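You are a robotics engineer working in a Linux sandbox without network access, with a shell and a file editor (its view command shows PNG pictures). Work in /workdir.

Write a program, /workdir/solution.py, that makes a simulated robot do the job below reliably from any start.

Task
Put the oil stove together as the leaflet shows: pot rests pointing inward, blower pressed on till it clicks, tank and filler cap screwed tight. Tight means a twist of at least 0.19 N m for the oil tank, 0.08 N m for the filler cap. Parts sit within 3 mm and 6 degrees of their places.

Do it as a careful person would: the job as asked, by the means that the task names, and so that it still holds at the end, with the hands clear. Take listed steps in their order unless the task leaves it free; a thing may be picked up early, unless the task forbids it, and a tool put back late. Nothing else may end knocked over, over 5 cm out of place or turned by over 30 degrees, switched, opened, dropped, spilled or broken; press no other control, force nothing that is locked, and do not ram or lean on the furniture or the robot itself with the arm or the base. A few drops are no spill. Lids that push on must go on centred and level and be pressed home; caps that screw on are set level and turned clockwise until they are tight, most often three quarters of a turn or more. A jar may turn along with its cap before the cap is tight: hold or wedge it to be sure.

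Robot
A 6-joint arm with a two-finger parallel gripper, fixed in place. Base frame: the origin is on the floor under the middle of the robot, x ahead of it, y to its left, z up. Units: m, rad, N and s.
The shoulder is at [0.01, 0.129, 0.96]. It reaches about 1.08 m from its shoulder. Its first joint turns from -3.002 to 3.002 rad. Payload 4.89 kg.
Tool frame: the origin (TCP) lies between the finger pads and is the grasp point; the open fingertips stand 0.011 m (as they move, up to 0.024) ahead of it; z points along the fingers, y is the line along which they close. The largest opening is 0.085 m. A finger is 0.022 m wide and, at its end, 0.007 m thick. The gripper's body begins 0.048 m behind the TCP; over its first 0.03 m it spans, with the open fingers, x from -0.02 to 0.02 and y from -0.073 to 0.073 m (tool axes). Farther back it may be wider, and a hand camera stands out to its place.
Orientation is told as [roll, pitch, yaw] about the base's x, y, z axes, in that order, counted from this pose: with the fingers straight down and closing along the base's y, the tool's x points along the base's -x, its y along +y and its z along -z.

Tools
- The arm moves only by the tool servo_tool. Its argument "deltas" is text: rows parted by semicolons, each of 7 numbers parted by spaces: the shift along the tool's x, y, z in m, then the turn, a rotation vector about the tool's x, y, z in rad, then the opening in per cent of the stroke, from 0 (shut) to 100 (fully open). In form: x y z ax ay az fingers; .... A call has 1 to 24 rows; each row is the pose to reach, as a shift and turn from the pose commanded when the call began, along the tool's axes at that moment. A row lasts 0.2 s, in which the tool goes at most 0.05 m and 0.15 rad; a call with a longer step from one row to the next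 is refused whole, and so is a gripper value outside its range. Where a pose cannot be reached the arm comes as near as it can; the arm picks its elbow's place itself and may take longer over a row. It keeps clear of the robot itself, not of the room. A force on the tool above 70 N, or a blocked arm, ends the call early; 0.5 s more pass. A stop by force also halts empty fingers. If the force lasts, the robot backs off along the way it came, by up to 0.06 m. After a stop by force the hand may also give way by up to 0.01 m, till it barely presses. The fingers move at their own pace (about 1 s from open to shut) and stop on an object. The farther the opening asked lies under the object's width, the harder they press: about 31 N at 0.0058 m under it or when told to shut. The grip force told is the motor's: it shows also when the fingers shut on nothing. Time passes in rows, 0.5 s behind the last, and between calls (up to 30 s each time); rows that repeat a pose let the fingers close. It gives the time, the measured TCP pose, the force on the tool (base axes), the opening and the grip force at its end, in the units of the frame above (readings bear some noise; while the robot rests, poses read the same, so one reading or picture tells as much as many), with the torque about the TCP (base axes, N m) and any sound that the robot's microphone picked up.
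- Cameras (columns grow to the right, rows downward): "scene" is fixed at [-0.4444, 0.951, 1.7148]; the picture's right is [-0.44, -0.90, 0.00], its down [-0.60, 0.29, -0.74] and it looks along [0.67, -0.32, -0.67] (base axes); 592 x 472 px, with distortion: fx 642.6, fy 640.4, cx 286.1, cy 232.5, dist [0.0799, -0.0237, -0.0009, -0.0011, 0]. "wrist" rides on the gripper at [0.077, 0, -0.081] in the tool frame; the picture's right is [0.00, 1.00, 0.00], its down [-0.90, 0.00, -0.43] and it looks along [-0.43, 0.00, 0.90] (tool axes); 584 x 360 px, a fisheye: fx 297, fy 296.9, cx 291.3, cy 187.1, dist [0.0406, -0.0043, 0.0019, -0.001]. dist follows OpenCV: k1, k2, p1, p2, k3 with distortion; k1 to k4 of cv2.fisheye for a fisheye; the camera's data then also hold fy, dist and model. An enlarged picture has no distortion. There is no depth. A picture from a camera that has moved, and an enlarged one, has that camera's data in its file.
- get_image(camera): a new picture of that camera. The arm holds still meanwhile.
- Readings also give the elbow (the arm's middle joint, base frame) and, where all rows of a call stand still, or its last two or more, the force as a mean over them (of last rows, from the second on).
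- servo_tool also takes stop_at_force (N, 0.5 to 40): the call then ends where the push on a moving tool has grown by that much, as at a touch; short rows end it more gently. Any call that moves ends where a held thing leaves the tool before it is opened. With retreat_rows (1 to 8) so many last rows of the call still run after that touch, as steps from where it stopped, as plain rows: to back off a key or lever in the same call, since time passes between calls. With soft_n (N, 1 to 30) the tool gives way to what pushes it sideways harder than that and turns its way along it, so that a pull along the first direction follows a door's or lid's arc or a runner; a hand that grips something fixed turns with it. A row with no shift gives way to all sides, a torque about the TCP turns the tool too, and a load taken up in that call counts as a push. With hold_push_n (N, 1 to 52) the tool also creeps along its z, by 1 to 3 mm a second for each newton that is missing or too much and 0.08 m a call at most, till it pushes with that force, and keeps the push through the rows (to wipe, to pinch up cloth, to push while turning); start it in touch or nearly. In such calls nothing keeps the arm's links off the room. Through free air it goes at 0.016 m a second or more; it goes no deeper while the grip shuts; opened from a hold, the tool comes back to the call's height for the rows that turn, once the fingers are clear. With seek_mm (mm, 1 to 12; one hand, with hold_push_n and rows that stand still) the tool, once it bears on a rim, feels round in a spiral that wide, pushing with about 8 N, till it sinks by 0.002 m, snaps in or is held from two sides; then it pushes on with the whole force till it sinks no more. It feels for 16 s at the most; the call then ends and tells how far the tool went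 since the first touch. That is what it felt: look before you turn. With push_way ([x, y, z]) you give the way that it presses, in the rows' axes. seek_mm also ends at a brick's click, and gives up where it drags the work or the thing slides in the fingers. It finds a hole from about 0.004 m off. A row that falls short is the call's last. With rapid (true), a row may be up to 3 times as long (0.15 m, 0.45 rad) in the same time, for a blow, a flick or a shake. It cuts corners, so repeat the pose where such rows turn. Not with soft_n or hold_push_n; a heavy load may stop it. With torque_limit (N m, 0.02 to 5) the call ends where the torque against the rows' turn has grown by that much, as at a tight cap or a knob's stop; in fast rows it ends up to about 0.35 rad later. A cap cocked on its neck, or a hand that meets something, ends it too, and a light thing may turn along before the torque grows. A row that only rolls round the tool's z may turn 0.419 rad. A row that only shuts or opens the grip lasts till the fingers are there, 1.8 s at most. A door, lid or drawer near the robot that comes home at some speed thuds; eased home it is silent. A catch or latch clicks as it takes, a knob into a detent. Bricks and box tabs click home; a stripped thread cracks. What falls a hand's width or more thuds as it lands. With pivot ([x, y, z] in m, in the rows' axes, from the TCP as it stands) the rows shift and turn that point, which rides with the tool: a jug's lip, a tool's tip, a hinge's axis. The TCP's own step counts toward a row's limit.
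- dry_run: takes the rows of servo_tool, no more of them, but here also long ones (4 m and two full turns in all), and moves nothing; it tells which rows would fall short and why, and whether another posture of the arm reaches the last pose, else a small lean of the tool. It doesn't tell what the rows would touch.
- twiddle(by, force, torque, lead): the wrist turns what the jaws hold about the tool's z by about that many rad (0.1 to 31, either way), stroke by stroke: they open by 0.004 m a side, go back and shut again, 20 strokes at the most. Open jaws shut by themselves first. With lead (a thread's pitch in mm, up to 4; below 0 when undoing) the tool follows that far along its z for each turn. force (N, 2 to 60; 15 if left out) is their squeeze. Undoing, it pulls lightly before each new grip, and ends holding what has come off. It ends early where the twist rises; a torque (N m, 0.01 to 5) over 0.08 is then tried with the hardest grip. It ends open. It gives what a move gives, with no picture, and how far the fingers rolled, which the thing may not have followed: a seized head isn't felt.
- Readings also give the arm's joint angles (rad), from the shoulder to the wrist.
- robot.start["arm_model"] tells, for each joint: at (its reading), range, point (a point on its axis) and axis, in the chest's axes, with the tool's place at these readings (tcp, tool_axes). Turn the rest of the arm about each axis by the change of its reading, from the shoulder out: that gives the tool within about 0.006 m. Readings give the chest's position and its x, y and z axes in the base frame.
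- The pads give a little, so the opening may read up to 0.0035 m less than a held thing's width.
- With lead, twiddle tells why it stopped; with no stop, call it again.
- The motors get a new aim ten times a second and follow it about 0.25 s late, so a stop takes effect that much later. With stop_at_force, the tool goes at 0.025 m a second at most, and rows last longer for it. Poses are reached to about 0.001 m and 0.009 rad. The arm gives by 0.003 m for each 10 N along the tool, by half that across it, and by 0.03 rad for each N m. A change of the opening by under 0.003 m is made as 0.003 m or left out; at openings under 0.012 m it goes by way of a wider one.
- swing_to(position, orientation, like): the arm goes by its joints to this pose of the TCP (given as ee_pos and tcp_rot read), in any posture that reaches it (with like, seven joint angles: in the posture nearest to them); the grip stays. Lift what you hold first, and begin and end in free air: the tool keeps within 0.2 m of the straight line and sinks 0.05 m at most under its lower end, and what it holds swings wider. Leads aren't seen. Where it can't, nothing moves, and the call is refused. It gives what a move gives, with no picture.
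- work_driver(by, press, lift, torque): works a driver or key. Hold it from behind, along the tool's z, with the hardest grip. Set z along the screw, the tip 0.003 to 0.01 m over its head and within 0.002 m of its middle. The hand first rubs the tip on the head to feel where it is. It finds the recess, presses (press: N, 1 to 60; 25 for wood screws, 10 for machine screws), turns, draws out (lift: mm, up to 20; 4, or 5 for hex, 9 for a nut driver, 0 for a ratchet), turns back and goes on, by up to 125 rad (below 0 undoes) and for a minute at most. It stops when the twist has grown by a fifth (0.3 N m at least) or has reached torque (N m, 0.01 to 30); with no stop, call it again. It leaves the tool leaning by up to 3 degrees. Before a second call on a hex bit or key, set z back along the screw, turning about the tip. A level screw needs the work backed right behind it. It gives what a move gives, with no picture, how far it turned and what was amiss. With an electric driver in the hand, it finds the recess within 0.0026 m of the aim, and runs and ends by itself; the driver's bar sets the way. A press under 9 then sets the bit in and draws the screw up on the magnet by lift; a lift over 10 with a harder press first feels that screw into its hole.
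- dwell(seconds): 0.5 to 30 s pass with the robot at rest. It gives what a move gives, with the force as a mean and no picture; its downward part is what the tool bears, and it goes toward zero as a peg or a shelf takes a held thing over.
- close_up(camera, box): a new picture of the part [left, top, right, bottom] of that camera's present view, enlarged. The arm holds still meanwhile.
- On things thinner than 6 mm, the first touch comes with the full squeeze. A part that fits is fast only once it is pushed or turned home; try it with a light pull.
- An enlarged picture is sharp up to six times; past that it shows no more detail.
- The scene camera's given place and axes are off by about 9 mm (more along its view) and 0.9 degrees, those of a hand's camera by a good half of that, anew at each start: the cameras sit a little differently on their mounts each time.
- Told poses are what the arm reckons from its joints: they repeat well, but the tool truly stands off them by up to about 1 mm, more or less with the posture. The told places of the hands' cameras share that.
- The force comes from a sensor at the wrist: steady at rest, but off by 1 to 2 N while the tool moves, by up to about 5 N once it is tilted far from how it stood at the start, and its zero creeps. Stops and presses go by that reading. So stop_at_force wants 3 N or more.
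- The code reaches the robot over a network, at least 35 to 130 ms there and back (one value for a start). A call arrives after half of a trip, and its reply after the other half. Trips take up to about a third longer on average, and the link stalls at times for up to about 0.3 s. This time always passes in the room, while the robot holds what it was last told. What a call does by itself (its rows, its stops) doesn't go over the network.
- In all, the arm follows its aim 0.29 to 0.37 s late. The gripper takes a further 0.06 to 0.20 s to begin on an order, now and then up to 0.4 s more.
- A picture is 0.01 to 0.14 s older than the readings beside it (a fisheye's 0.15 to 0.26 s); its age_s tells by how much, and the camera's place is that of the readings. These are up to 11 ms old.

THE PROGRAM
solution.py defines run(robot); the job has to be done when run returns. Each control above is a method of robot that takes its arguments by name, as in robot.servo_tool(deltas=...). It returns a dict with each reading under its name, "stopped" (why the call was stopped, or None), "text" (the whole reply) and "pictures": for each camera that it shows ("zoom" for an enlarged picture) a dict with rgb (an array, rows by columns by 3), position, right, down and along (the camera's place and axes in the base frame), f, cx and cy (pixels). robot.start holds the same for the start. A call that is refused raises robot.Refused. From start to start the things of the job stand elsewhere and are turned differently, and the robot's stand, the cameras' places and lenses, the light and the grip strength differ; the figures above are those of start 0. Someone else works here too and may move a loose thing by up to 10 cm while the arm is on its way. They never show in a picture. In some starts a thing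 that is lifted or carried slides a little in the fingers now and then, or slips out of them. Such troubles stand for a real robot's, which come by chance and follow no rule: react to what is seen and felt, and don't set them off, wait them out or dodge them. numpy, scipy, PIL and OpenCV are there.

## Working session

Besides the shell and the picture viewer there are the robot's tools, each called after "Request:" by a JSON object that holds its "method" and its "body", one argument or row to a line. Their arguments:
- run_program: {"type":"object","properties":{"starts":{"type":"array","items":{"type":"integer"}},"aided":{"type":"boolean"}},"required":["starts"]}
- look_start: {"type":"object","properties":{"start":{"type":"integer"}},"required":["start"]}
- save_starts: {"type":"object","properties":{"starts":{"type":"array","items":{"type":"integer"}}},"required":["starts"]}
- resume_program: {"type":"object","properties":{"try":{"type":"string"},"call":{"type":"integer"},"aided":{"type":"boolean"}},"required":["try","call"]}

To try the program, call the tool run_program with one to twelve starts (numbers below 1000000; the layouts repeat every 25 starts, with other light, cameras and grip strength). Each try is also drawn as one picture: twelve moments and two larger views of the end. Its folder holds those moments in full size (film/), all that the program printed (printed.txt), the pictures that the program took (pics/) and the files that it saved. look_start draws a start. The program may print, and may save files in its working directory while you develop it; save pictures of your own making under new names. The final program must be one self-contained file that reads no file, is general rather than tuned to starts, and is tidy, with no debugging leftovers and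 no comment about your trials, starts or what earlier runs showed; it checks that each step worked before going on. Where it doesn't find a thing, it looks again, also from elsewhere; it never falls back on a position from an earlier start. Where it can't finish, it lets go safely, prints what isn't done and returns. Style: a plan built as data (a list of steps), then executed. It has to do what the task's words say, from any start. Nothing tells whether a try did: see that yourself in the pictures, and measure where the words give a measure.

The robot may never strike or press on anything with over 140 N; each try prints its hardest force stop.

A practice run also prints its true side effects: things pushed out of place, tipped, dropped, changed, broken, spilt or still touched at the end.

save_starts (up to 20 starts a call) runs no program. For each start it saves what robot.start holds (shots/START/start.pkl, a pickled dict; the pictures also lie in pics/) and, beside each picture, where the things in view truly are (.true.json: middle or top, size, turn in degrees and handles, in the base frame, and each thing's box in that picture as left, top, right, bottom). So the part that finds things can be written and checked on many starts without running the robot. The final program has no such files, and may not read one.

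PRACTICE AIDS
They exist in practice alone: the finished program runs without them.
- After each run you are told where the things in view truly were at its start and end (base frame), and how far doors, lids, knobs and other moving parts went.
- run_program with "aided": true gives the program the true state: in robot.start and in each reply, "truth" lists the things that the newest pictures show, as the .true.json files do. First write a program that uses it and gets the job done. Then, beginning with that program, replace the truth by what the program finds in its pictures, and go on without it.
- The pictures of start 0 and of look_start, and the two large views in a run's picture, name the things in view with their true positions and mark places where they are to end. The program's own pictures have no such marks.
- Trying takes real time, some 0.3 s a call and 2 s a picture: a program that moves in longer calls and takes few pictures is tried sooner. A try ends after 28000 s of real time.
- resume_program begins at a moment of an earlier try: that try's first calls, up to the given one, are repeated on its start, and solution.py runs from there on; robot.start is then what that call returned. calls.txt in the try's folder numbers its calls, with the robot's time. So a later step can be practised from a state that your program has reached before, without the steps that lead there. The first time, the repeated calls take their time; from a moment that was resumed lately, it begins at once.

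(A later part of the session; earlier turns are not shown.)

```bash
cd /workdir && cat src/85_eyes.py src/20_shapes.py
```

```text
# ---------------------------------------------------------------------------------------- eyes

WIDE, NEAR = [110, 0, 474, 250], [146, 90, 438, 270]  # the parts of the camera's view that are enlarged

# Ways of looking at a point, as (spin, outward lean, sideways lean) of the tool in degrees.
ALL_ROUND = [(0, 25, 0), (90, 5, 22), (140, 15, -20), (0, -8, 0), (-90, 5, -22), (-140, 15, 20)]
FOUR_SIDES = [(0, 10, 0), (70, 10, 20), (0, -12, 0), (-70, 10, -20)]


class Eyes:
    """Keeps what is known about the bench up to date, with the hand's camera."""

    def __init__(self, robot, hand):
        self.robot, self.hand, self.arm, self.bench = robot, hand, hand.arm, hand.bench
        self.kinematics, self.mount, self.hue, self.surveys = hand.bench.kinematics, Mount(), None, 0
        scene = robot.start["pictures"]["scene"]
        eye, along = np.array(scene["position"]), np.array(scene["along"])
        self.ahead = heading(self.kinematics.facing(eye + along * (self.bench.z - eye[2]) / along[2]))

    def look(self, box=NEAR):
        self.arm.rest()
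        picture = self.robot.close_up(camera="wrist", box=box)["pictures"]["zoom"]
        return View(picture, self.mount, self.arm.pose, round(self.arm.opening, 3))

    def survey(self, span):
        """Views of the bench from well above it, over so many degrees to either side; other ones each time."""
        views, self.surveys = [], self.surveys + 1
        for index, degrees in enumerate(range(-span, span + 1, 10), self.surveys):
            out, tilt = (0.76, 10 * DEG) if index % 2 else (0.58, 0)
            pose = (shift(*self.kinematics.origin[:2]) @ turn(z=self.ahead + degrees * DEG)
                    @ shift(out, 0, self.bench.z + 0.36) @ turn(y=-tilt) @ FINGERS_DOWN)
            with contextlib.suppress(Setback):
                self.hand.travel(self.kinematics.within_reach(pose))
            views.append(self.look(WIDE))
        return views

    def circle(self, point, distance, angles):
        """Views of a point from around it."""
        views = []
        for spin, outward, aside in np.array(angles) * DEG:
            pose = self.kinematics.facing(point) @ turn(x=aside, y=-outward) @ turn(z=spin) @ FINGERS_DOWN
            pose = self.kinematics.within_reach(pose @ shift(z=-distance))
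            room = self.bench.room(self.bench.robot_spheres(pose, self.arm.grip), self.bench.things)[0]
            if room > 15 * MM and self.kinematics.solve(pose)[1][0]:
                self.hand.travel(pose)
                views.append(self.look(WIDE))
        return views

    def calibrate(self, base, views):
        """Finds how the camera really sits by fitting the base to views from many sides."""
        for reach in 5 * MM, 3 * MM:
            fit(base, views, self.bench.besides(base), on_bench(reach, "base", 4 * MM),
                camera_spread=[4 * MM] * 3 + [0.008] * 3)

    def get_bearings(self, span):
        """Finds the base, calibrates the camera on it, and finds everything else."""
        bench, self.mount = self.bench, Mount()
        views = self.survey(span)
        self.hue = bench_hue(views)
        carving = Carving(views, self.hue, bench.z)
        bench.inner, bench.things = carving.inner_places(), search("base", 1, carving, views, [], 0.2, 4 * MM)
        if not bench.things:
            raise Setback("the base is not to be seen")
        base = bench.things[0]
        self.calibrate(base, views)
        bench.things += search("leaflet", 1, carving, views, [base], 0.4, 3 * MM)
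        near = self.circle(base.centre, 0.17, ALL_ROUND)
        self.calibrate(base, views + near)
        self.confirm(base, near)
        self.calibrate(base, views + near)
        supports = [support_of(base, [view], []) for view in near]
        log("calibrated", np.array(supports), base.pose, self.mount.correction)
        if min(supports, default=0) < 0.4:
            raise Setback("the base does not look the same from all sides")
        bench.z, bench.things = base.pose[2, 3] - BASE_FEET, [base]
        self.take_stock(views + near)
        for leaflet in bench.named("leaflet"):
            self.ahead = heading(leaflet.pose)
        if self.missing():
            views += self.survey(55)
            self.take_stock(views)
            self.follow_hints(views)

    def missing(self):
        return [name for name, count in COUNTS.items() if len(self.bench.named(name)) < count]

    def take_stock(self, views):
        """Checks the loose things against these views, and searches the views for the missing ones."""
        bench = self.bench
        for thing in [thing for thing in bench.things if not thing.step]:
            seen, others = Thing(thing.name, thing.pose), bench.besides(thing)
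            showing = in_sight(thing, views, others)
            if not showing:
                continue
            support = support_of(thing, showing, others)
            if thing.name == "base" and settle(seen, showing, others, SURE, 0.5 * MM) > max(support, 0.45):
                bench.move_stove(thing, seen.pose)
            elif support < 0.45:
                log("gone", thing.name, view=showing[0])
                if thing.name == "base":
                    self.find_stove(thing, views)
                else:
                    bench.things.remove(thing)
        self.find_missing(views)

    def unexplained(self, views):
        """What these views show on the bench besides the known things."""
        carving = Carving(views, self.hue, self.bench.z)
        for thing in self.bench.things:
            carving.explain(thing)
        return carving

    def find_missing(self, views, leaning=False):
        bench = self.bench
        if self.missing() and views:
            carving = self.unexplained(views)
            for name in self.missing():
                found = search(name, COUNTS[name] - len(bench.named(name)), carving, views, bench.things,
                               SURE + 0.1 * leaning, leaning=leaning and name not in FIXTURES)
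                bench.things += found
                log("found", name, leaning, *[thing.pose for thing in found])
            log("missing", self.missing(), view=views[0])

    def follow_hints(self, views):
        """Looks closely at whatever faintly resembles a missing part in these views."""
        for name in [name for name in self.missing() if name not in FIXTURES]:
            for hint in search(name, 4, self.unexplained(views), views, self.bench.things, 0.28, breadth=5):
                if name in self.missing():
                    log("hint", name, hint.pose)
                    self.find_missing(self.circle(hint.centre, 0.2, ALL_ROUND))

    def find_stove(self, base, views):
        """Searches for a base that has been moved, with all that is on it."""
        for found in search("base", 1, Carving(views, self.hue, self.bench.z), views, [], 0.35):
            self.bench.move_stove(base, found.pose)

    def look_for_things(self, point, name, seats):
        """Looks around a point for what has changed; for what is missing, on these seats and over the whole bench."""
        views = self.circle(np.array([*point[:2], self.bench.z]), 0.26, FOUR_SIDES)
        if views:
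            self.take_stock(views)
        if name in self.missing() and seats:
            self.look_on_seats(name, seats)
        if self.missing() or not views:
            views += self.survey(55)
            self.take_stock(views)
            self.find_missing(views, leaning=True)
            self.follow_hints(views)

    def look_on_seats(self, name, seats):
        """Looks whether a missing part is on one of its seats, however loosely."""
        views = self.circle(np.mean([apply(seat, SHAPES[name].centre) for seat in seats], axis=0), 0.2, FOUR_SIDES)
        for seat in seats if views else ():
            part = Thing(name, shift(z=3 * MM) @ seat)
            fit(part, views, self.bench.things, [2 * MM, 2 * MM, 5 * MM, 0.04, 0.04, 0.04])
            support = fit(part, views, self.bench.things, [1 * MM] * 3 + [0.02] * 3)
            log("on seat?", support, inv(seat) @ part.pose, view=views[0])
            if support > SURE and name in self.missing():
                self.bench.things.append(part)

    def confirm(self, thing, views):
        """Fits a thing on the bench, the other way round if that suits it better; returns the support."""
        rated, others = [], self.bench.besides(thing)
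        for order, pose in enumerate(lookalikes(thing, 4)):
            seen = Thing(thing.name, pose)
            support = settle(seen, views, others, SURE, 0.4 * MM)
            length = sum(len(Tracing(seen, view, others, 5000).points) for view in views)
            rated.append(((support - 0.4 - 0.04 * (order > 0)) * length, support, seen.pose))
        log("confirm", thing.name, np.array([entry[1] for entry in rated]), np.array([entry[0] for entry in rated]))
        _, support, thing.pose = max(rated, key=lambda entry: entry[0])
        return support

    def see_loose(self, part):
        """Looks closely at a part that stands on the bench or loosely on its seat; from around it if it is hidden."""
        views, here, before = [self.look()], self.arm.pose, part.pose
        if len(Tracing(part, views[0], self.bench.besides(part), 500).points) < 120:
            views += self.circle(part.centre, 0.17, FOUR_SIDES)
            self.hand.travel(here)
        support = self.confirm(part, views)
        if part.name == "cap" and is_reversed(part, views[-1]):
            part.pose = end_for_end(part.name, part.pose)
        log("loose", support, len(views), inv(before) @ part.pose, view=views[-1])
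        if support < 0.5:
            self.bench.things.remove(part)
        if support < 0.5 or gap(before, part.pose)[1] > 20 * DEG:
            raise Setback(f"the {part.name} is not as it was")

    def see_held(self, view, least=0.35):
        """Fits the part in the fingers: as it was, unless it has clearly slid or swung."""
        part, grip = self.hand.held, self.hand.grip
        pads = self.arm.pose @ shift(z=fingertip(grip.width) - 12 * MM)

        def guess(slide, swing, sink=0, droop=0):
            down = pads[2, :3] * -sink * MM
            seen = Thing(part.name, pads @ shift(down[0], 0, down[2]) @ turn(y=droop * DEG) @ inv(pads) @ part.pose)
            for share in (1, 0.3) if slide > 5 else (1,):
                spread = [slide * MM, 0.4 * MM, slide * MM, 0.005, 0.01 * swing if grip.blind else swing, 0.005]
                support = fit(seen, [view], self.bench.besides(part), share * np.array(spread), pads)
            slid, swung = gap(inv(part.pose) @ pads, inv(seen.pose) @ pads)
            doubt = (slide > 1) * min(0.04 + 4 * slid + 0.7 * swung, 0.2)
            return support - doubt, support, seen.pose

        rated = [guess(0.4, 0.004), guess(2.5, 0.05), guess(7, 0.16), guess(12, 0.25), guess(7, 0.1, 20)]
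        if max(entry[1] for entry in rated) < 0.65:
            rated += [guess(7, 0.16, sink, droop) for sink in (0, 15, 32) for droop in range(-60, 61, 15)]
        before = part.pose
        _, support, pose = max(rated, key=lambda entry: entry[0])
        if support > least:
            part.pose, self.hand.grip = pose, Grip(part.name, inv(pose) @ self.arm.pose, grip.width)
        log("held", np.array([r[1] for r in rated]), inv(pads) @ pose @ inv(before) @ pads, view=view)
        if support <= least:
            raise Setback(f"the {part.name} is not in the fingers as it should be")

    def see_carrier(self, carrier, views):
        """Fits a thing that carries a part, as far as the views show it; returns False if it is not there."""
        others, rated = self.bench.besides(carrier), []
        for reach, swivel, doubt in (1 * MM, 0, 0), (4 * MM, 1, 0.08), (12 * MM, 1, 0.2):
            seen = Thing(carrier.name, carrier.pose)
            spread = on_bench(reach, carrier.name, 0.5 * MM) * [1, 1, 1, 1, 1, swivel + 0.1]
            support = fit(seen, views, others, spread)
            rated.append((support - doubt, support, seen))
        _, support, seen = max(rated, key=lambda entry: entry[0])
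        shown = len(Tracing(seen, views[0], others, 500).points)
        log("carrier", np.array([r[1] for r in rated]), shown, inv(carrier.pose) @ seen.pose, view=views[0])
        if support > 0.45:
            self.bench.move_stove(carrier, seen.pose)
        return support > 0.3 or shown < 100

    def see_seated(self, part, carrier, seat, views):
        """Fits a part that should be on this seat of its carrier; returns whether it is."""
        if not views:
            return False
        self.see_carrier(carrier, views)
        seat, others, rated = carrier.pose @ seat, self.bench.besides(part), []
        for reach, doubt in (0.7 * MM, 0), (4 * MM, 0.08):
            seen = Thing(part.name, seat)
            support = fit(seen, views, others, [reach] * 3 + [12 * reach] * 3)
            rated.append((support - doubt, support, seen.pose))
        _, support, part.pose = max(rated, key=lambda entry: entry[0])
        log("seated", part.name, np.array([r[1] for r in rated]), inv(seat) @ part.pose, view=views[0])
        off = norm(part.centre - apply(seat, part.shape.centre))
        return support > 0.4 and off < 2.8 * MM and lean(part.pose) < max(5 * DEG, 3 * MM / part.shape.radius)

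# -------------------------------------------------------------------------------------- shapes
# Shapes are drawn in mm, as stacks of rings.  A part's frame is at its foot with z up, as it
# sits on the finished stove.  The base's x points to the valve, a pot rest's x along its fin.

def outline(corners, phase=0.0):
    angles = phase + np.arange(corners) * 2 * np.pi / corners
    return np.c_[np.cos(angles), np.sin(angles)]


def square(half, rounding=0.0):
    corners = outline(4, np.pi / 4) * np.sqrt(2) * (half - rounding)
    if not rounding:
        return corners
    return np.repeat(corners, 3, axis=0) + rounding * outline(8)[[0, 1, 2, 2, 3, 4, 4, 5, 6, 6, 7, 0]]


def loft(section, profile, place=np.eye(4)):
    """The solid swept by a section as it is scaled and raised by the profile's (scale, z)."""
    return apply(place, np.array([np.c_[section * scale, np.full(len(section), z)] for scale, z in profile]))


def lathe(profile, x=0.0):
    return loft(outline(40) * 1.002, profile, shift(x))


def prism(section, low, high, place=np.eye(4)):
    middle = np.mean(section, axis=0)
    return loft(section - middle, [(0, low), (1, low), (1, high), (0, high)], place @ shift(*middle))


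def plate(corners, half_thickness):
    """A flat piece with these (x, z) corners."""
    return prism(np.array(corners, float), -half_thickness, half_thickness, turn(x=90 * DEG))


def pipe(start, end, radius):
    way = np.subtract(end, start)
    place = shift(*start) @ turn(z=np.arctan2(way[1], way[0])) @ turn(y=np.arccos(way[2] / norm(way)))
    return prism(outline(8) * radius, 0, norm(way), place)


def thinned(points, spacing):
    """Indices of one point from each cube of this size."""
    return np.unique(np.floor(points / spacing), axis=0, return_index=True)[1]


class Shape:
    """Faces, edge samples and surface points of a rigid thing made of (paint, solid) pieces.

    Pieces without paint only count as obstacles.
    """

    def __init__(self, *pieces):
        self.solids = [solid * MM for paint, solid in pieces if paint]
        faces, edges, skin, paints = [], [], [], []
        for paint, solid in pieces:
            rings, onward = solid * MM, np.roll(solid * MM, -1, axis=1)
            quads = np.stack([rings[:-1], onward[:-1], onward[1:], rings[1:]], axis=2)
            normals = np.cross(quads[:, :, 2] - quads[:, :, 0], quads[:, :, 3] - quads[:, :, 1])
            normals /= norm(normals, axis=2, keepdims=True)
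            skin.append(np.vstack([self.cover(quad) for quad in quads.reshape(-1, 4, 3)]))
            paints += [paint] * len(skin[-1])
            if paint:
                faces.append(np.concatenate([quads, normals[:, :, None]], axis=2).reshape(-1, 5, 3))
                for ends, axis in ((rings[1:], 1), (onward[:-1], 0)):
                    edge = np.stack([rings[:-1], ends, normals, np.roll(normals, 1, axis)], axis=2)
                    edges.append(edge.reshape(-1, 4, 3))
        faces, edges, skin = np.vstack(faces), np.vstack(edges), np.vstack(skin)
        self.quads, self.normals = faces[:, :4], faces[:, 4]
        keep = thinned(skin, 3.5 * MM)
        self.skin, self.paints = skin[keep], np.array(paints)[keep]
        self.corners = np.vstack([solid.reshape(-1, 3) for solid in self.solids])
        self.centre = (self.corners.min(axis=0) + self.corners.max(axis=0)) / 2
        self.radius = norm(self.corners - self.centre, axis=1).max()
        self.hub = self.skin[self.paints == max(set(paints), key=paints.count)].mean(axis=0) * [0, 0, 1]
        self.tree = cKDTree(self.skin)
        self.spheres = np.pad(self.skin[thinned(self.skin, 9 * MM)], ((0, 0), (0, 1)), constant_values=1 * MM)

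        lengths, bends = norm(edges[:, 1] - edges[:, 0], axis=1), np.sum(edges[:, 2] * edges[:, 3], axis=1)
        spacing = min(self.radius / 50, 2 * MM)
        counts = np.where((lengths > 1e-6) & (bends < 0.9999), np.ceil(lengths / spacing), 0).astype(int)
        edges = np.repeat(edges, counts, axis=0)
        parts = np.concatenate([(np.arange(count) + 0.5) / count for count in counts if count])
        self.edge_ways = edges[:, 1] - edges[:, 0]
        self.edge_points = edges[:, 0] + parts[:, None] * self.edge_ways
        self.edge_sides = edges[:, 2:]
        self.edge_sharp = np.repeat(bends < 0.64, counts)

    @staticmethod
    def cover(quad):
        a, b, c, d = quad
        across = np.linspace(0, 1, int(max(norm(b - a), norm(c - d)) / (3 * MM)) + 2)[:, None, None]
        along = np.linspace(0, 1, int(norm(d - a) / (3 * MM)) + 2)[None, :, None]
        return ((a + (b - a) * across) * (1 - along) + (d + (c - d) * across) * along).reshape(-1, 3)

    def distances(self, points, limits):
        """Distance of the points from the surface; exact only where it is under their limits."""
        found = norm(points - np.clip(points, self.tree.mins, self.tree.maxes), axis=1)
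        found[found < limits] = self.tree.query(points[found < limits], eps=0.03)[0]
        return found

    def contours(self, eye):
        """Indices of the edge samples that are outlines or creases as seen from the eye."""
        facing = np.einsum("nij,nj->ni", self.edge_sides, eye - self.edge_points) > 0
        return np.flatnonzero((facing[:, 0] != facing[:, 1]) | (self.edge_sharp & facing[:, 0]))

    def hides(self, eye, points):
        """Which of the points this shape hides from the eye."""
        rays = points - eye
        lengths = norm(rays, axis=1)
        near = norm(np.cross(rays, self.centre - eye), axis=1) < self.radius * lengths
        hidden = np.zeros(len(points), bool)
        if near.any():
            depths = np.sum((self.quads[:, 0] - eye) * self.normals, axis=1)
            quads, normals, rays = self.quads[depths < 0] - eye, self.normals[depths < 0], rays[near]
            hit = depths[depths < 0] / np.minimum(rays @ normals.T, -1e-12) < 1 - 1.5 * MM / lengths[near, None]
            for corner in range(4):
                hit &= rays @ np.cross(quads[:, corner - 1], quads[:, corner]).T <= 1e-15
            hidden[near] = hit.any(axis=1)
        return hidden


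def base_shape():
    socket = [(0, 25), (1, 25), (1, 85), (0.85, 85), (0.85, 26), (0, 26)]
    feed = [(165, 10, 80), (120, 45, 66), (60, 45, 57), (35, 35, 50)]
    return Shape(
        ("grey", prism(square(12.5, 2), -190, 190, shift(z=12.5) @ turn(y=90 * DEG))),
        ("grey", prism(square(12.5, 2), -115, 115, shift(z=12.5) @ turn(x=90 * DEG))),
        ("grey", lathe([(0, 25), (50, 25), (50, 70), (45.6, 70), (45.6, 30), (11, 30), (11, 47), (9.1, 50), (0, 50)])),
        *[("grey", loft(square(12.3, 1.5), socket, shift(*84 * way))) for way in outline(4)],
        ("grey", lathe([(0, 25), (19, 25), (19, 29), (14, 29), (14, 46.3), (12, 50), (0, 50)], -165)),
        ("grey", lathe([(0, 25), (8, 25), (8, 68), (0, 68)], 165)),
        ("brass", prism(outline(6, 30 * DEG) * 12, 68, 93, shift(165))),
        ("brass", lathe([(0, 93), (3.9, 93), (3.9, 101), (0, 101)], 165)),
        *[("", pipe(start, end, 4)) for start, end in zip(feed, feed[1:])])


def tube_shape(inner, outer, height):
    return Shape(("grey", lathe([(inner, 0), (outer, 0), (outer, height), (inner, height), (inner, 0)])))


SHAPES = {
    "base": base_shape(),
    "leaflet": Shape(("paper", plate([(0, 2), (3, 0), (137, 265), (134, 267)], 210)),
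                     ("", plate([(0, 0), (193, 0), (136, 260), (130, 260)], 200))),
    "block": Shape(("wood", prism(square(1) * [120, 35], 0, 36))),
    "sleeve": tube_shape(42.4, 44.8, 108),
    "tank": Shape(("red", lathe([(0, 0), (28, 0), (28, 74.6), (26.9, 76), (12.8, 83), (0, 83)])),
                  ("grey", lathe([(0, 83), (11.8, 83), (11.8, 93.6), (0, 93.6)]))),
    "blower": Shape(("grey", lathe([(14.5, 0), (20, 0), (20, 23), (14.5, 23), (14.5, 0)])),
                    ("blue", lathe([(0, 23), (20, 23), (27, 30), (27, 81.5), (25.5, 84), (0, 84)]))),
    "head": Shape(("brass", lathe([(0, 0), (9.6, 0), (10.6, 1.5), (10.6, 13.7), (19.9, 13.7), (19.9, 22.9),
                                   (13.9, 26), (7, 26.8), (0, 27)]))),
    "pot rest": Shape(("grey", loft(square(9.75), [(0, 0), (0.77, 0), (1, 2.4), (1, 31.7), (0, 31.7)])),
                      ("grey", loft(square(12.4, 2), [(0, 31.7), (0.96, 31.7), (1, 32.2), (1, 100.5), (0.9, 102),
                                                      (0, 102)])),
                      ("grey", plate([(-12.3, 102), (12.4, 102), (12.4, 110), (-12.3, 110)], 2.9)),
                      ("grey", plate([(12.4, 76.4), (56, 98.2), (56, 110), (12.4, 110)], 2.9))),
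    "riser": tube_shape(11.7, 15, 70),
    "cap": Shape(("grey", lathe([(0, 12), (12.5, 12), (12.5, 0), (17.1, 0), (17.1, 14.1), (16.2, 15), (0, 15)]))),
}
FIXTURES = ("base", "leaflet", "block")
REVERSIBLE = ("riser", "sleeve")  # both of their ends are alike
COUNTS = {name: 4 if name == "pot rest" else 1 for name in SHAPES}
BASE_FEET = 2 * MM

# The ways in which a thing can rest on the bench, as turns from upright.
UPRIGHT, LYING, INVERTED = np.eye(4), turn(y=90 * DEG), turn(y=180 * DEG)
RESTING = {
    "base": [UPRIGHT], "leaflet": [UPRIGHT], "block": [UPRIGHT],
    "sleeve": [UPRIGHT, LYING],
    "tank": [UPRIGHT, LYING, INVERTED],
    "blower": [UPRIGHT, LYING, INVERTED],
    "head": [UPRIGHT, turn(y=54 * DEG), LYING, INVERTED],
    "pot rest": [UPRIGHT, turn(x=90 * DEG), turn(x=-90 * DEG), turn(y=-90 * DEG), turn(y=64 * DEG)],
    "riser": [UPRIGHT, LYING],
    "cap": [UPRIGHT, LYING, INVERTED],
}


def is_round(name):
    return name not in FIXTURES + ("pot rest",)


def stance(name, resting):
    """The pose of a thing that rests so on the plane z = 0, the middle of its axis over the origin."""
    shape = SHAPES[name]
    x, y, _ = apply(resting, shape.centre * [0, 0, 1])
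    return shift(-x, -y, BASE_FEET * (name == "base") - apply(resting, shape.corners)[:, 2].min()) @ resting


def end_for_end(name, poses):
    return poses @ shift(*2 * SHAPES[name].centre) @ INVERTED


def headings(name, resting, count):
    """The turns about the vertical that make a difference to a thing resting so."""
    if is_round(name) and abs(resting[2, 2]) > 0.99:
        return [0.0]
    return np.arange(count) * 2 * np.pi / count


@dataclass(eq=False)
class Thing:
    name: str
    pose: np.ndarray
    step: object = None      # the step that has put it on the stove
    seat: np.ndarray = None  # its place there, in the frame of the thing that carries it

    @property
    def shape(self):
        return SHAPES[self.name]

    @property
    def centre(self):
        return apply(self.pose, self.shape.centre)


@functools.cache
def hand_spheres(opening):
    """The hand as spheres (x, y, z, radius) in the tool's frame: the fingers, and the rest."""
    half, tip = opening / 2 / MM, fingertip(opening) / MM

    def rod(start, end, count, xs, radius):
        return [(x, side * y, z, radius) for y, z in np.linspace(start, end, count) for x in xs for side in (1, -1)]

    fingers = (rod((half + 3.6, tip - 3.5), (half + 3.6, tip - 34), 6, (-7.5, -2.5, 2.5, 7.5), 3.6)
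               + rod((half + 9, tip - 12), (half + 9, tip - 36), 4, (-4.5, 4.5), 5.8)
               + rod((half + 7, tip - 45), (14, -77), 5, (-12, 0, 12), 7)
               + rod((half + 25, tip - 49), (55 + half / 4, -63 - half * 0.58), 5, (-7, 7), 8)
               + rod((11, -70), (22, -90), 2, (0,), 21))
    body = (rod((20, -118), (20, -118), 1, (-20, 20), 18) + rod((6, -97), (6, -112), 2, (-42,), 18)
            + [(81, 0, -102, 23), (55, 0, -116, 15), (0, 0, -140, 42), (0, 0, -172, 44), (0, 0, -205, 46)])
    return np.array(fingers) * MM, np.array(body) * MM
```

```bash
cd /workdir && ls runs/044_start117 | head -30; cat dev/rv.py; grep -n -E "^==|^!!|lost|found|move|tipping" runs/044_start117/log.txt | tail -50 | cut -c1-230
```

```text
calls.txt
film
film.png
log.txt
o001.jpg
o002.jpg
o003.jpg
o004.jpg
o005.jpg
o006.jpg
o007.jpg
o008.jpg
o009.jpg
o010.jpg
o011.jpg
o012.jpg
o013.jpg
o014.jpg
o015.jpg
o016.jpg
o017.jpg
o018.jpg
o019.jpg
o020.jpg
o021.jpg
o022.jpg
o023.jpg
o024.jpg
o025.jpg
o026.jpg
# offline helper: views and states of a run
exec(open('/workdir/load.py').read())
import json,re
from PIL import Image
def state(d,i):
    S=pickle.load(open(f'{d}/state{i}.pkl','rb'));m=Mount();m.correction=S['mount']
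    return S,m,[Thing(t[0],t[1],None if t[2] is None else PLAN[t[2]],*t[3:]) for t in S['things']]
def cam_in_tool(S):
    st=S['start'];p=shift(*st['ee_pos']);p[:3,:3]=Rotation.from_euler('xyz',st['tcp_rot']).as_matrix()
    return inv(p@FINGERS_DOWN)@camera_pose(st['pictures']['wrist'])
def views_of(d,S,m,opening=0.05):
    C=cam_in_tool(S);out={}
    calls=[int(l.split()[0]) for l in open(d+'/calls.txt') if 'close_up' in l]
    for k,f in zip(calls,sorted(glob.glob(d+'/pics/*_zoom.json'),key=lambda f:int(f.split('/')[-1].split('_')[0]))):
        j=json.load(open(f));j['rgb']=np.array(Image.open(f[:-4]+'png').convert('RGB'))
        out[k]=View(j,m,camera_pose(j)@inv(C),opening)
    return out
def times(d): return {int(l.split()[0]):float(l.split()[1]) for l in open(d+'/calls.txt') if l[0].isdigit()}
def steps(d): return [float(l.split(':')[-1]) if ':' in l else float(l.split()[-1]) for l in open(d+'/log.txt') if l.startswith('==')]
3:found leaflet False <794.7 -573.0 743.7 mm 0.1 0.0 -43.6 deg>
4:found block False <379.8 -606.5 739.5 mm -0.0 -0.0 135.0 deg>
5:found sleeve False <863.0 -218.9 739.2 mm 0.0 0.1 4.4 deg>
6:found tank False <717.9 -21.6 766.7 mm 55.5 77.1 -55.4 deg>
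7:found blower False <850.0 59.2 766.3 mm 119.4 15.6 -119.3 deg>
8:found head False <875.5 -42.6 739.6 mm -0.0 0.0 -0.2 deg>
9:found pot rest False <269.0 -631.8 739.7 mm -0.0 0.0 -83.6 deg> <439.8 -775.6 739.2 mm -0.0 -0.0 -55.3 deg> <385.2 -493.8 752.5 mm -81.9 -60.2 -81.9 deg> <705.7 -586.6 739.3 mm 0.1 -0.0 156.7 deg>
10:found riser False <971.6 -166.2 740.0 mm 0.0 0.0 -7.6 deg>
11:found cap False <245.7 -484.6 740.1 mm 0.0 -0.0 0.7 deg>
13:== air riser onto the peg : 78.5
14:move True <971.6 -166.2 740.0 mm 0.0 0.0 -22.6 deg> <-1.4 0.0 63.1 mm 0.0 170.0 0.0 deg> <547.6 -341.2 771.6 mm -0.0 0.0 -49.8 deg>
26:== burner head into the riser : 153.9
27:move True <875.5 -42.6 739.6 mm -0.0 0.0 -15.2 deg> <0.0 0.0 28.5 mm 0.0 180.0 0.0 deg> <547.3 -341.5 828.1 mm -0.0 0.1 -49.7 deg>
39:== flame sleeve into the bowl : 195.0
40:move True <863.0 -218.9 739.2 mm 0.1 -0.0 154.4 deg> <-0.0 -43.5 105.8 mm 180.0 -0.0 0.0 deg> <547.4 -341.5 771.7 mm -0.0 0.0 130.3 deg>
45:lost <863.9 -218.3 748.9 mm -0.0 -0.0 156.5 deg> stopped in row 3: the held thing left the tool; the commanded pose is now the measured one 0 
46:!! flame sleeve into the bowl: the sleeve slipped out of the fingers
47:found sleeve False <863.8 -217.7 739.6 mm 0.0 0.0 2.2 deg>
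49:move True <863.8 -217.7 739.6 mm -0.0 0.0 -132.8 deg> <-0.0 -43.5 105.8 mm 180.0 -0.0 0.0 deg> <547.4 -341.5 771.7 mm -0.0 0.0 130.3 deg>
61:== pot rest 1 into a socket, fin inward : 284.5
62:move True <439.8 -775.6 739.2 mm -0.0 -0.0 -55.3 deg> <0.0 0.0 93.6 mm 0.0 180.0 0.0 deg> <532.4 -258.6 796.5 mm -0.0 -0.0 -79.8 deg>
67:lost <483.4 -725.1 808.1 mm -0.1 -0.5 -58.6 deg> stopped in row 6: the held thing left the tool; the commanded pose is now the measured one 0.0149 
68:!! pot rest 1 into a socket, fin inward: the pot rest slipped out of the fingers
69:found pot rest False <469.1 -767.6 747.4 mm 32.6 58.1 -52.2 deg>
71:move True <705.7 -586.6 739.3 mm 0.1 -0.0 156.7 deg> <0.0 0.0 93.6 mm 180.0 -0.0 0.0 deg> <562.3 -423.9 796.5 mm -0.0 0.0 100.2 deg>
83:== pot rest 2 into a socket, fin inward : 374.3
84:move True <269.0 -631.8 739.7 mm -0.0 0.0 -83.6 deg> <0.0 0.0 93.6 mm 0.0 180.0 0.0 deg> <532.3 -258.8 796.0 mm -0.0 -0.1 -79.8 deg>
96:== pot rest 3 into a socket, fin inward : 418.1
97:move False <385.2 -493.8 752.5 mm -81.9 -60.2 -81.9 deg> <17.6 0.0 62.0 mm -0.0 -90.0 -0.0 deg> <518.6 -509.2 752.0 mm 2.5 -90.0 2.5 deg>
101:!! pot rest 3 into a socket, fin inward: the pot rest is caught on something
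103:found pot rest False <384.2 -494.7 751.6 mm -82.0 -60.1 -82.0 deg>
105:move False <384.2 -494.7 751.6 mm -82.0 -60.1 -82.0 deg> <17.6 0.0 62.0 mm -0.0 -90.0 -0.0 deg> <518.6 -509.2 752.0 mm 2.5 -90.0 2.5 deg>
109:!! pot rest 3 into a socket, fin inward: the pot rest is caught on something
110:move False <384.0 -495.5 758.2 mm -82.1 -59.8 -81.4 deg> <17.6 0.0 62.0 mm -0.0 -90.0 -0.0 deg> <518.6 -509.2 752.0 mm 2.5 -90.0 2.5 deg>
113:!! pot rest 3 into a socket, fin inward: the pot rest is not as it was
114:found pot rest False <383.2 -495.0 751.7 mm -82.0 -60.1 -82.0 deg>
116:move False <383.2 -495.0 751.7 mm -82.0 -60.1 -82.0 deg> <17.6 0.0 62.0 mm -0.0 -90.0 -0.0 deg> <477.5 -535.7 752.0 mm -40.6 -83.2 -40.6 deg>
125:move False <477.5 -535.8 752.0 mm -40.9 -83.1 -40.9 deg> <53.5 0.0 109.0 mm -0.0 -120.0 -0.0 deg> <463.7 -492.3 739.6 mm -0.0 -0.0 -120.0 deg>
130:tipping <410.7 -450.3 830.1 mm 67.1 136.7 -18.2 deg> 40
135:move True <463.3 -491.9 739.0 mm -0.0 -0.0 -119.9 deg> <0.0 0.0 93.6 mm 0.0 180.0 0.0 deg> <464.3 -352.5 796.1 mm -0.1 -0.0 9.4 deg>
147:== pot rest 4 into a socket, fin inward : 678.2
148:!! pot rest 4 into a socket, fin inward: the arm cannot get at the pot rest
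149:!! pot rest 4 into a socket, fin inward: the arm cannot get at the pot rest
150:!! pot rest 4 into a socket, fin inward: the arm cannot get at the pot rest
151:!! pot rest 4 into a socket, fin inward: the arm cannot get at the pot rest
152:!! pot rest 4 into a socket, fin inward: the arm cannot get at the pot rest
153:!! pot rest 4 into a socket, fin inward: the arm cannot get at the pot rest
154:!! pot rest 4 into a socket, fin inward: the arm cannot get at the pot rest
155:!! pot rest 4 into a socket, fin inward: the arm cannot get at the pot rest
156:!! Not done: pot rest 4 into a socket, fin inward; blower pressed onto the spigot; oil tank screwed onto the valve; filler cap screwed onto the tank
```

```bash
cd /workdir && cat src/30_vision.py
```

```text
# -------------------------------------------------------------------------------------- vision

SURE = 0.55  # the share of a thing's contour that has to be seen before it is believed


def camera_pose(picture):
    pose = shift(*picture["position"])
    axes = np.c_[picture["right"], picture["down"], picture["along"]]
    pose[:3, :3] = Rotation.from_matrix(axes).as_matrix()
    return pose


class Mount:
    """How the hand's camera really sits, as a correction to the pose that the robot tells."""

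    def __init__(self):
        self.correction = np.eye(4)


class View:
    """An enlarged, undistorted picture from the hand's camera."""

    def __init__(self, picture, mount, tool, opening):
        self.rgb, self.mount, self.tool = picture["rgb"], mount, tool
        self.told, self.focal = camera_pose(picture), picture["f"]
        self.middle = np.array([picture["cx"], picture["cy"]]) - 0.5
        self.fingers = hand_spheres(opening)[0]
        self.light = np.uint16(65535 * cv2.GaussianBlur((np.float32(self.rgb) / 255) ** 2.2, (0, 0), 0.7))

    @property
    def pose(self):
        return self.told @ self.mount.correction

    def project(self, points):
        local = apply(inv(self.pose), points)
        return self.focal * local[..., :2] / np.maximum(local[..., 2:], 1e-3) + self.middle

    def clear(self):
        """The pixels that the fingers leave free."""
        mask = np.ones(self.rgb.shape[:2], np.uint8)
        centres = apply(self.tool, self.fingers[:, :3])
        depths = apply(inv(self.pose), centres)[:, 2]
        for pixel, depth, radius in zip(self.project(centres), depths, self.fingers[:, 3]):
            if depth > 0.04:
                cv2.circle(mask, tuple(pixel.astype(int)), int(self.focal * (1.15 * radius + 4 * MM) / depth), 0, -1)
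        return mask

    def frames(self, points):
        pixels = self.project(points)
        return ((pixels > 6) & (pixels < np.array(self.rgb.shape[1::-1]) - 7)).all(axis=1)

    def shows(self, points, blockers):
        """Which points are in the picture, and hidden neither by the fingers nor by a blocker."""
        shown, eye = self.frames(points), self.pose[:3, 3]
        lengths = norm(points - eye, axis=1, keepdims=True)
        spheres = apply(self.tool, self.fingers[:, :3]) - eye
        along = (points - eye) / lengths @ spheres.T
        grazing = np.sum(spheres ** 2, axis=1) - along ** 2 < (self.fingers[:, 3] + 2 * MM) ** 2
        shown &= ~(grazing & (along < lengths + 8 * MM)).any(axis=1)
        for blocker in blockers:
            back = inv(blocker.pose)
            shown[shown] = ~blocker.shape.hides(apply(back, eye), apply(back, points[shown]))
        return shown

    def edges_across(self, pixels, normals, reach):
        """Strength (0 to 1) and exact offset of the edges met along each normal, pixel by pixel."""
        offsets = np.arange(-reach - 2, reach + 3)
        lines = pixels[:, None] + normals[:, None] * offsets[:, None]
        tangents = normals[:, None, ::-1] * [1, -1]
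        strips = [cv2.remap(self.light, (lines + side * tangents).astype(np.float32), None, cv2.INTER_LINEAR,
                            borderMode=cv2.BORDER_REPLICATE) / np.float32(65535) for side in (-2, 0, 2)]
        mean = sum(strips) / 3
        steps = mean[:, 2:] - mean[:, :-2]
        scale = 116 / (mean[:, 1:-1] + 0.002) ** 0.55
        across = norm(steps * scale, axis=2)[:, 1:-1]
        aslant = norm((strips[2] - strips[0])[:, 1:-1] * scale, axis=2)[:, 1:-1]
        slope = norm(steps, axis=2)
        before, here, after = slope[:, :-2], slope[:, 1:-1], slope[:, 2:]
        contrast = np.maximum(across - 0.7 * aslant - 2.5, 0)
        strength = ((here >= before) & (here > after)) * contrast / (contrast + 7)
        nudge = np.clip(0.5 * (before - after) / np.minimum(before - 2 * here + after, -1e-9), -0.5, 0.5)
        return strength, offsets[2:-2] + nudge


class Tracing:
    """A thing's visible contour in one view, and how it would move with the thing or the camera."""

    def __init__(self, thing, view, others, budget):
        shape = thing.shape
        chosen = shape.contours(apply(inv(thing.pose), view.pose[:3, 3]))
        chosen = chosen[view.frames(apply(thing.pose, shape.edge_points[chosen]))]
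        chosen = chosen[::len(chosen) // (2 * budget) + 1]
        chosen = chosen[view.shows(apply(thing.pose, shape.edge_points[chosen]), [thing, *others])]
        self.thing, self.view = thing, view
        self.points, self.ways = shape.edge_points[chosen], shape.edge_ways[chosen]

    def update(self, frame):
        """Projects the contour; the rates are pixels along the normal per unit of each freedom."""
        view, pose = self.view, self.thing.pose
        points = apply(pose, self.points)
        self.pixels = view.project(points)
        tangents = view.project(apply(pose, self.points + 0.01 * self.ways)) - self.pixels
        self.normals = tangents[:, ::-1] * [1, -1] / (norm(tangents, axis=1, keepdims=True) + 1e-12)
        local = apply(inv(view.pose), points)
        pull = np.c_[view.focal * self.normals, -np.sum(self.normals * (self.pixels - view.middle), axis=1)]
        pull /= local[:, 2:]
        self.camera_rates = -np.c_[pull, np.cross(local, pull)]
        pull = pull @ view.pose[:3, :3].T @ frame[:3, :3]
        self.rates = np.c_[pull, np.cross(apply(inv(frame), points), pull)]
        self.per_mm = view.focal * MM / np.median(local[:, 2])

    def match(self, window):
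        """Offset to the likeliest edge within about the window (pixels), and its weight."""
        strength, offsets = self.view.edges_across(self.pixels, self.normals, int(2 * window) + 1)
        rows, best = np.arange(len(offsets)), np.argmax(strength * np.exp(-0.5 * (offsets / window) ** 2), axis=1)
        return offsets[rows, best], strength[rows, best]


def best_guess(tracings, spread):
    """Searches the whole spread for the shift and turn that puts the contours on edges."""
    rates = np.vstack([tracing.rates for tracing in tracings]) * spread
    scatter = np.sqrt(np.mean(np.sum(rates ** 2, axis=1)))
    reach = int(np.clip(3 * scatter, 4, 110))
    strength = np.vstack([t.view.edges_across(t.pixels, t.normals, reach)[0] for t in tracings])
    pick = slice(None, None, len(rates) // 450 + 1)
    rates, strength = rates[pick], np.pad(strength[pick], ((0, 0), (1, 1)))
    rows, dice = np.arange(len(rates)), np.random.default_rng(0)
    leaders = np.zeros((1, 6))
    for width in (1.0, 0.4, 0.18, 0.08):
        blur = max(0.8, 0.15 * scatter * width)
        soft = cv2.GaussianBlur(maximum_filter(strength, (1, 2 * int(blur) + 1)), (2 * int(3 * blur) + 1, 1), blur)
        guesses = np.vstack([leaders, leaders[dice.integers(len(leaders), size=2500)]
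                             + 1.2 * width * dice.normal(size=(2500, 6))])
        columns = np.clip(np.rint(guesses @ rates.T).astype(int) + reach + 1, 0, 2 * reach + 2)
        merit = soft[rows, columns].mean(axis=1) - 0.002 * np.sum(guesses ** 2, axis=1)
        leaders = guesses[np.argsort(-merit)[:int(40 * width) + 2]]
    return leaders[0] * spread


def fit(thing, views, others, spread, frame=None, camera_spread=None):
    """Moves a thing onto its edges in the views; returns the share of its contour that was found.

    The spread is how far it may be off along and about the frame's axes (by default the room's
    axes, at its middle).  With a camera spread, the camera's mount is corrected as well.
    """
    frame = shift(*thing.centre) if frame is None else frame
    spread = np.r_[spread, np.full(6, 1e-9) if camera_spread is None else camera_spread]
    total, budget = np.zeros(12), 500 // min(len(views), 4)

    def trace():
        tracings = [Tracing(thing, view, others, budget) for view in views]
        return [tracing for tracing in tracings if len(tracing.points) >= 12]

    def move(step):
        thing.pose = frame @ shift(*step[:3]) @ turn(*step[3:6]) @ inv(frame) @ thing.pose
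        views[0].mount.correction = views[0].mount.correction @ shift(*step[6:9]) @ turn(*step[9:])
        total[:] += step

    tracings = trace()
    if not tracings:
        return 0.0
    for tracing in tracings:
        tracing.update(frame)
    move(np.r_[best_guess(tracings, spread[:6]), np.zeros(6)])
    tracings = trace()
    if not tracings:
        return 0.0
    for width in (2, 1.5, 1, 0.7, 0.5, 0.4) if camera_spread is None else (5, 5, 4, 3, 3, 2, 2, 1.5, 1, 1, 0.7, 0.7):
        rates, offsets, weights, windows = [], [], [], []
        for tracing in tracings:
            tracing.update(frame)
            window = max(width * tracing.per_mm, 1 + width / 2)
            offset, strength = tracing.match(window)
            rates.append(np.c_[tracing.rates, tracing.camera_rates] * spread)
            offsets.append(offset)
            weights.append(strength * 30 / max(len(offset), 60) / max(0.1 * tracing.per_mm, 0.3) ** 2)
            windows.append(np.full(len(offset), window))
        rates, offsets, weights, windows = map(np.concatenate, (rates, offsets, weights, windows))
        step = np.zeros(12)
        for _ in range(5):
            robust = rates.T * weights / (1 + (2 * (offsets - rates @ step) / windows) ** 2) ** 2
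            step = np.linalg.solve(robust @ rates + np.eye(12), robust @ offsets - total / spread)
        move(step * spread)
    found = (weights > 0) * np.minimum(1, 2 * np.concatenate([t.match(2.0)[1] for t in tracings]))
    return float(np.sum(found * (abs(offsets - rates @ step) < 1.2 * windows)) / max(len(found), 120))


def tints(view):
    """Redness, blueness and brightness of each pixel, on a log scale."""
    logs = np.log(cv2.GaussianBlur(view.rgb.astype(np.float32), (0, 0), 1) + 8)
    return np.dstack([logs[..., 0] - logs[..., 1], logs[..., 2] - logs[..., 1], logs[..., 1]])


def bench_hue(views):
    """Redness and blueness of the bench top, which is the yellowest large area in the views."""
    pixels = np.vstack([tints(view)[::4, ::4].reshape(-1, 3) for view in views])
    pixels = pixels[pixels[:, 2] > 4.5]
    return np.median(pixels[abs(pixels[:, 1] - np.percentile(pixels[:, 1], 18)) < 0.025, :2], axis=0)


def paint_maps(view, hue):
    """For each paint, how much each pixel looks like it; colours count relative to the bench's."""
    red, blue, bright = np.moveaxis(tints(view) - np.float32([*hue, 0]), 2, 0)
    alike = (abs(red) < 0.03) & (abs(blue) < 0.035) & (bright > 4.3)
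    bright = bright - (np.median(bright[alike]) if alike.mean() > 0.03 else 5.2)

    def above(value, level, softness):
        return np.clip(0.5 + (value - level) / softness, 0, 1)

    bench = above(red, -0.027, 0.025) * above(-red, -0.11, 0.05) * above(-abs(blue + 0.015), -0.055, 0.02)
    bench = cv2.morphologyEx(bench * above(bright, -0.5, 0.25), cv2.MORPH_OPEN, np.ones((7, 7), np.uint8))
    neutral = above(-red, -0.06, 0.05) * above(red, -0.2, 0.1) * above(-abs(blue - 0.07), -0.2, 0.1) * (1 - bench)
    paper = neutral * above(bright, -0.2, 0.3)
    return {"bench": bench, "grey": neutral - 0.6 * paper, "paper": paper,
            "red": above(red, 0.38, 0.1) * above(blue, -0.25, 0.1),
            "blue": above(blue, 0.33, 0.1), "brass": above(-blue, 0.3, 0.2) * above(-red, -0.4, 0.1),
            "wood": above(-abs(red - 0.2), -0.12, 0.05) * above(-abs(blue), -0.2, 0.1)}


class Carving:
    """The room just over the bench as cells, carved away wherever a view sees bench behind them."""

    CELL, LAYER, LAYERS = 4 * MM, 8 * MM, 14

    def __init__(self, views, hue, bench_z):
        stations = np.array([view.tool[:2, 3] for view in views])
        self.low, self.bench_z = stations.min(axis=0) - 0.4, bench_z
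        size = tuple(np.ceil((np.ptp(stations, axis=0) + 0.8) / self.CELL).astype(int))
        cells = (self.LAYERS, size[1], size[0])
        sums, barest = {}, np.zeros(cells, np.float32)
        for view in views:
            clear = view.clear()
            maps = {name: np.float32(value * clear) for name, value in {"seen": 1, **paint_maps(view, hue)}.items()}
            lens = np.array([[view.focal, 0, view.middle[0]], [0, view.focal, view.middle[1]], [0, 0, 1]])
            for layer in range(self.LAYERS):
                plane = inv(view.pose) @ shift(*self.low, bench_z + (layer + 0.5) * self.LAYER)
                plane = plane[:3, [0, 1, 3]] * [self.CELL, self.CELL, 1]
                ahead = np.add.outer(plane[2, 1] * np.arange(size[1]), plane[2, 0] * np.arange(size[0])) > -plane[2, 2]
                for name, image in maps.items():
                    spread = ahead * cv2.warpPerspective(image, lens @ plane, size,
                                                         flags=cv2.INTER_LINEAR | cv2.WARP_INVERSE_MAP)
                    if name not in sums:
                        sums[name] = np.zeros(cells, np.float32)
                    sums[name][layer] += spread
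                    if name == "bench":
                        barest[layer] = np.maximum(barest[layer], spread)
        seen = np.maximum(sums.pop("seen"), 1.5)
        _, patches, sizes, _ = cv2.connectedComponentsWithStats(np.uint8(barest[0] > 0.5))
        bare = np.uint8(patches == np.argmax(np.r_[0, sizes[1:, cv2.CC_STAT_AREA]]))
        self.top = cv2.fillConvexPoly(bare, cv2.convexHull(cv2.findNonZero(bare)), 1)
        solid = 1 - 0.4 * barest - 0.6 * np.minimum(2 * sums.pop("bench") / seen, barest)
        self.filled = {name: self.top * solid * np.sqrt(sums.pop(name) / seen) for name in list(sums)}

    def inner_places(self):
        """Places on the bench that are well inside its edges."""
        rows, columns = np.nonzero(cv2.erode(self.top, np.ones((31, 31), np.uint8))[::5, ::5])
        return self.low + 5 * self.CELL * np.c_[columns, rows]

    def mean(self, volumes, points):
        """For each place on the bench, the mean of the volumes at these offsets from it."""
        height, width = self.top.shape
        total = np.zeros((height, width), np.float32)
        for volume, (x, y, z) in zip(volumes, points):
            layer, row, column = max(int(z / self.LAYER), 0), round(y / self.CELL), round(x / self.CELL)
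            total[max(-row, 0):height - max(row, 0), max(-column, 0):width - max(column, 0)] += volume[
                layer, max(row, 0):height + min(row, 0), max(column, 0):width + min(column, 0)]
        return total / len(points)

    def explain(self, thing):
        """Takes a known thing out, so that nothing else is found in its place."""
        mask = np.zeros(self.top.shape, np.uint8)
        for solid in thing.shape.solids:
            corners = (apply(thing.pose, solid.reshape(-1, 3))[:, :2] - self.low) / self.CELL
            cv2.fillConvexPoly(mask, cv2.convexHull(np.rint(corners).astype(np.int32)), 1)
        top = int((apply(thing.pose, thing.shape.corners)[:, 2].max() - self.bench_z) / self.LAYER) + 1
        for filled in self.filled.values():
            filled[:top, mask > 0] = 0

    def candidates(self, name, resting, count):
        """The likeliest poses of a thing that rests so, each with its merit."""
        shape, rest, dice = SHAPES[name], stance(name, resting), np.random.default_rng(0)
        skin = apply(rest, shape.skin)
        usable = np.flatnonzero((shape.paints != "") & (skin[:, 2] < self.LAYERS * self.LAYER))
        inner = dice.choice(usable, 110)
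        ring = skin[dice.choice(usable, 3000)] + np.c_[dice.normal(0, 0.012, (3000, 2)), np.zeros(3000)]
        solids = [cv2.convexHull(apply(rest, s.reshape(-1, 3))[:, :2].astype(np.float32)) for s in shape.solids]
        outside = np.array([min(-cv2.pointPolygonTest(s, tuple(p[:2]), True) for s in solids) for p in ring])
        ring = ring[(outside > 6 * MM) & (outside < 16 * MM)][:70]
        inner = inner[np.argsort(skin[inner, 2])]
        volumes = [self.filled[paint] for paint in shape.paints[inner]]
        best, best_yaw = np.full(self.top.shape, -9, np.float32), np.zeros(self.top.shape)
        bearings = np.arctan2(*(np.indices(self.top.shape) * self.CELL + self.low[::-1, None, None]))
        for yaw in headings(name, resting, 72 if name in FIXTURES else 24):
            points = apply(turn(z=yaw), skin[inner])
            lower, upper = self.mean(volumes[:40], points[:40]), self.mean(volumes[40:], points[40:])
            around = self.mean([volumes[len(volumes) // 2]] * len(ring), apply(turn(z=yaw), ring))
            merit = np.sqrt(abs(lower * upper)) - 0.9 * around
            if name == "leaflet":  # it is set up to face the robot
                merit[np.cos(bearings - yaw) < 0.75] = 0
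            best_yaw[merit > best] = yaw
            best = np.maximum(best, merit)
        rows, columns = np.nonzero((best == maximum_filter(best, 7)) & (best > 0.08))
        found = []
        for row, column in sorted(zip(rows, columns), key=lambda cell: -best[cell])[:count]:
            place = shift(*self.low + self.CELL * np.array([column, row]), self.bench_z)
            found.append((float(best[row, column]), place @ turn(z=best_yaw[row, column]) @ rest))
        return found


def on_bench(reach, name=None, height=0.7 * MM):
    """The spread of a thing that rests on the bench within about this reach of where it is thought."""
    return np.array([reach, reach, height, 1e-3, 1e-3, min(0.15, 0.6 * reach / SHAPES[name].radius)])


def overlap(first, second):
    """Whether two things would run into each other."""
    if norm(first.centre - second.centre) > first.shape.radius + second.shape.radius:
        return False
    distances = cKDTree(apply(first.pose, first.shape.skin)).query(apply(second.pose, second.shape.skin))[0]
    return np.mean(distances < 2.5 * MM) > 0.06


def best_views(thing, views, count=6):
    """The views that show a thing largest and nearest to their middle."""
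    def rank(view):
        depth = apply(inv(view.pose), thing.centre)[2]
        return abs(depth) * (1 + (norm(view.project(thing.centre) - np.array(view.rgb.shape[:2]) / 2) / 260) ** 4)

    return sorted(views, key=rank)[:count]


def in_sight(thing, views, others):
    """The views that show at least half of a thing's contour."""
    def share(view):
        chosen = thing.shape.contours(apply(inv(thing.pose), view.pose[:3, 3]))
        points = apply(thing.pose, thing.shape.edge_points[chosen[::len(chosen) // 100 + 1]])
        return view.shows(points, [thing, *others]).sum() / max(np.sum(~thing.shape.hides(
            apply(inv(thing.pose), view.pose[:3, 3]), apply(inv(thing.pose), points))), 1)

    return [view for view in best_views(thing, views) if share(view) > 0.5]


def support_of(thing, views, others):
    """How well the views bear out that a thing is about where it is thought to be."""
    return fit(Thing(thing.name, thing.pose), views, others, on_bench(2 * MM, thing.name, 1 * MM))


def lookalikes(thing, fin_ways=12):
    """The poses that a thing on the bench is easily taken to have: turned about the bulk of it."""
    pivot = shift(*apply(thing.pose, thing.shape.hub))
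    count = fin_ways if thing.name == "pot rest" and lean(thing.pose) < 0.1 else 1 if thing.name == "leaflet" else 2
    return [pivot @ turn(z=yaw) @ inv(pivot) @ thing.pose for yaw in headings(thing.name, thing.pose, count)]


def is_reversed(cap, view):
    """Whether the end of the cap that faces the camera is the other one than thought; its mouth is dark inside."""
    sight = apply(inv(cap.pose), view.pose[:3, 3]) - cap.shape.centre
    top_shows = sight[2] > 0

    def brightness(radius):
        ring = np.c_[outline(24) * radius, np.full(24, 2 * cap.shape.centre[2] * top_shows)]
        columns, rows = np.int32(view.project(apply(cap.pose, ring))).T
        return np.median(view.light[rows, columns].sum(axis=1))

    if abs(sight[2]) < 0.3 * norm(sight) or not view.frames(apply(cap.pose, cap.shape.corners)).all():
        return False
    return (brightness(10 * MM) < 0.65 * brightness(14.5 * MM)) == top_shows


def settle(thing, views, others, least, height=1 * MM):
    """Fits a roughly placed thing on the bench, giving up early if it is far from the least support."""
    for reach in [20 * MM] * (thing.name == "leaflet") + [5 * MM, 2 * MM]:
        support = fit(thing, views, others, on_bench(reach, thing.name, height))
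        if support < 0.7 * least:
            break
    return support


def settle_leaning(thing, views, others, bench_z):
    """Fits a roughly placed part that may lean on something, or lie on top of it."""
    for reach in 14 * MM, 8 * MM, 4 * MM, 2 * MM:
        support = fit(thing, views, others, [reach] * 3 + [25 * reach] * 3)
    return support if apply(thing.pose, thing.shape.corners)[:, 2].min() > bench_z - 3 * MM else 0.0


def search(name, count, carving, views, known, least=SURE, height=1 * MM, leaning=False, breadth=1):
    """Finds up to so many things of one kind that the known things do not account for."""
    rated = []
    for resting in RESTING[name]:
        tries = 4 if resting is not UPRIGHT else count + 3 if name == "pot rest" else 10 + 10 * is_round(name)
        for merit, place in carving.candidates(name, resting, min(tries, 3) if leaning else tries * breadth):
            for pose in lookalikes(Thing(name, place), 4 if leaning or breadth > 1 else 12):
                thing = Thing(name, pose)
                nearest = best_views(thing, views)
                support = (settle_leaning(thing, nearest, known, carving.bench_z) if leaning
                           else settle(thing, nearest, known, least, height))
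                rated.append((support + 0.5 * merit, support, thing))
    chosen = []
    for rating, support, thing in sorted(rated, key=lambda entry: -entry[0]):
        if len(chosen) < count and support > least and not any(overlap(other, thing) for other in known + chosen):
            chosen.append(thing)
            carving.explain(thing)
    return chosen
```

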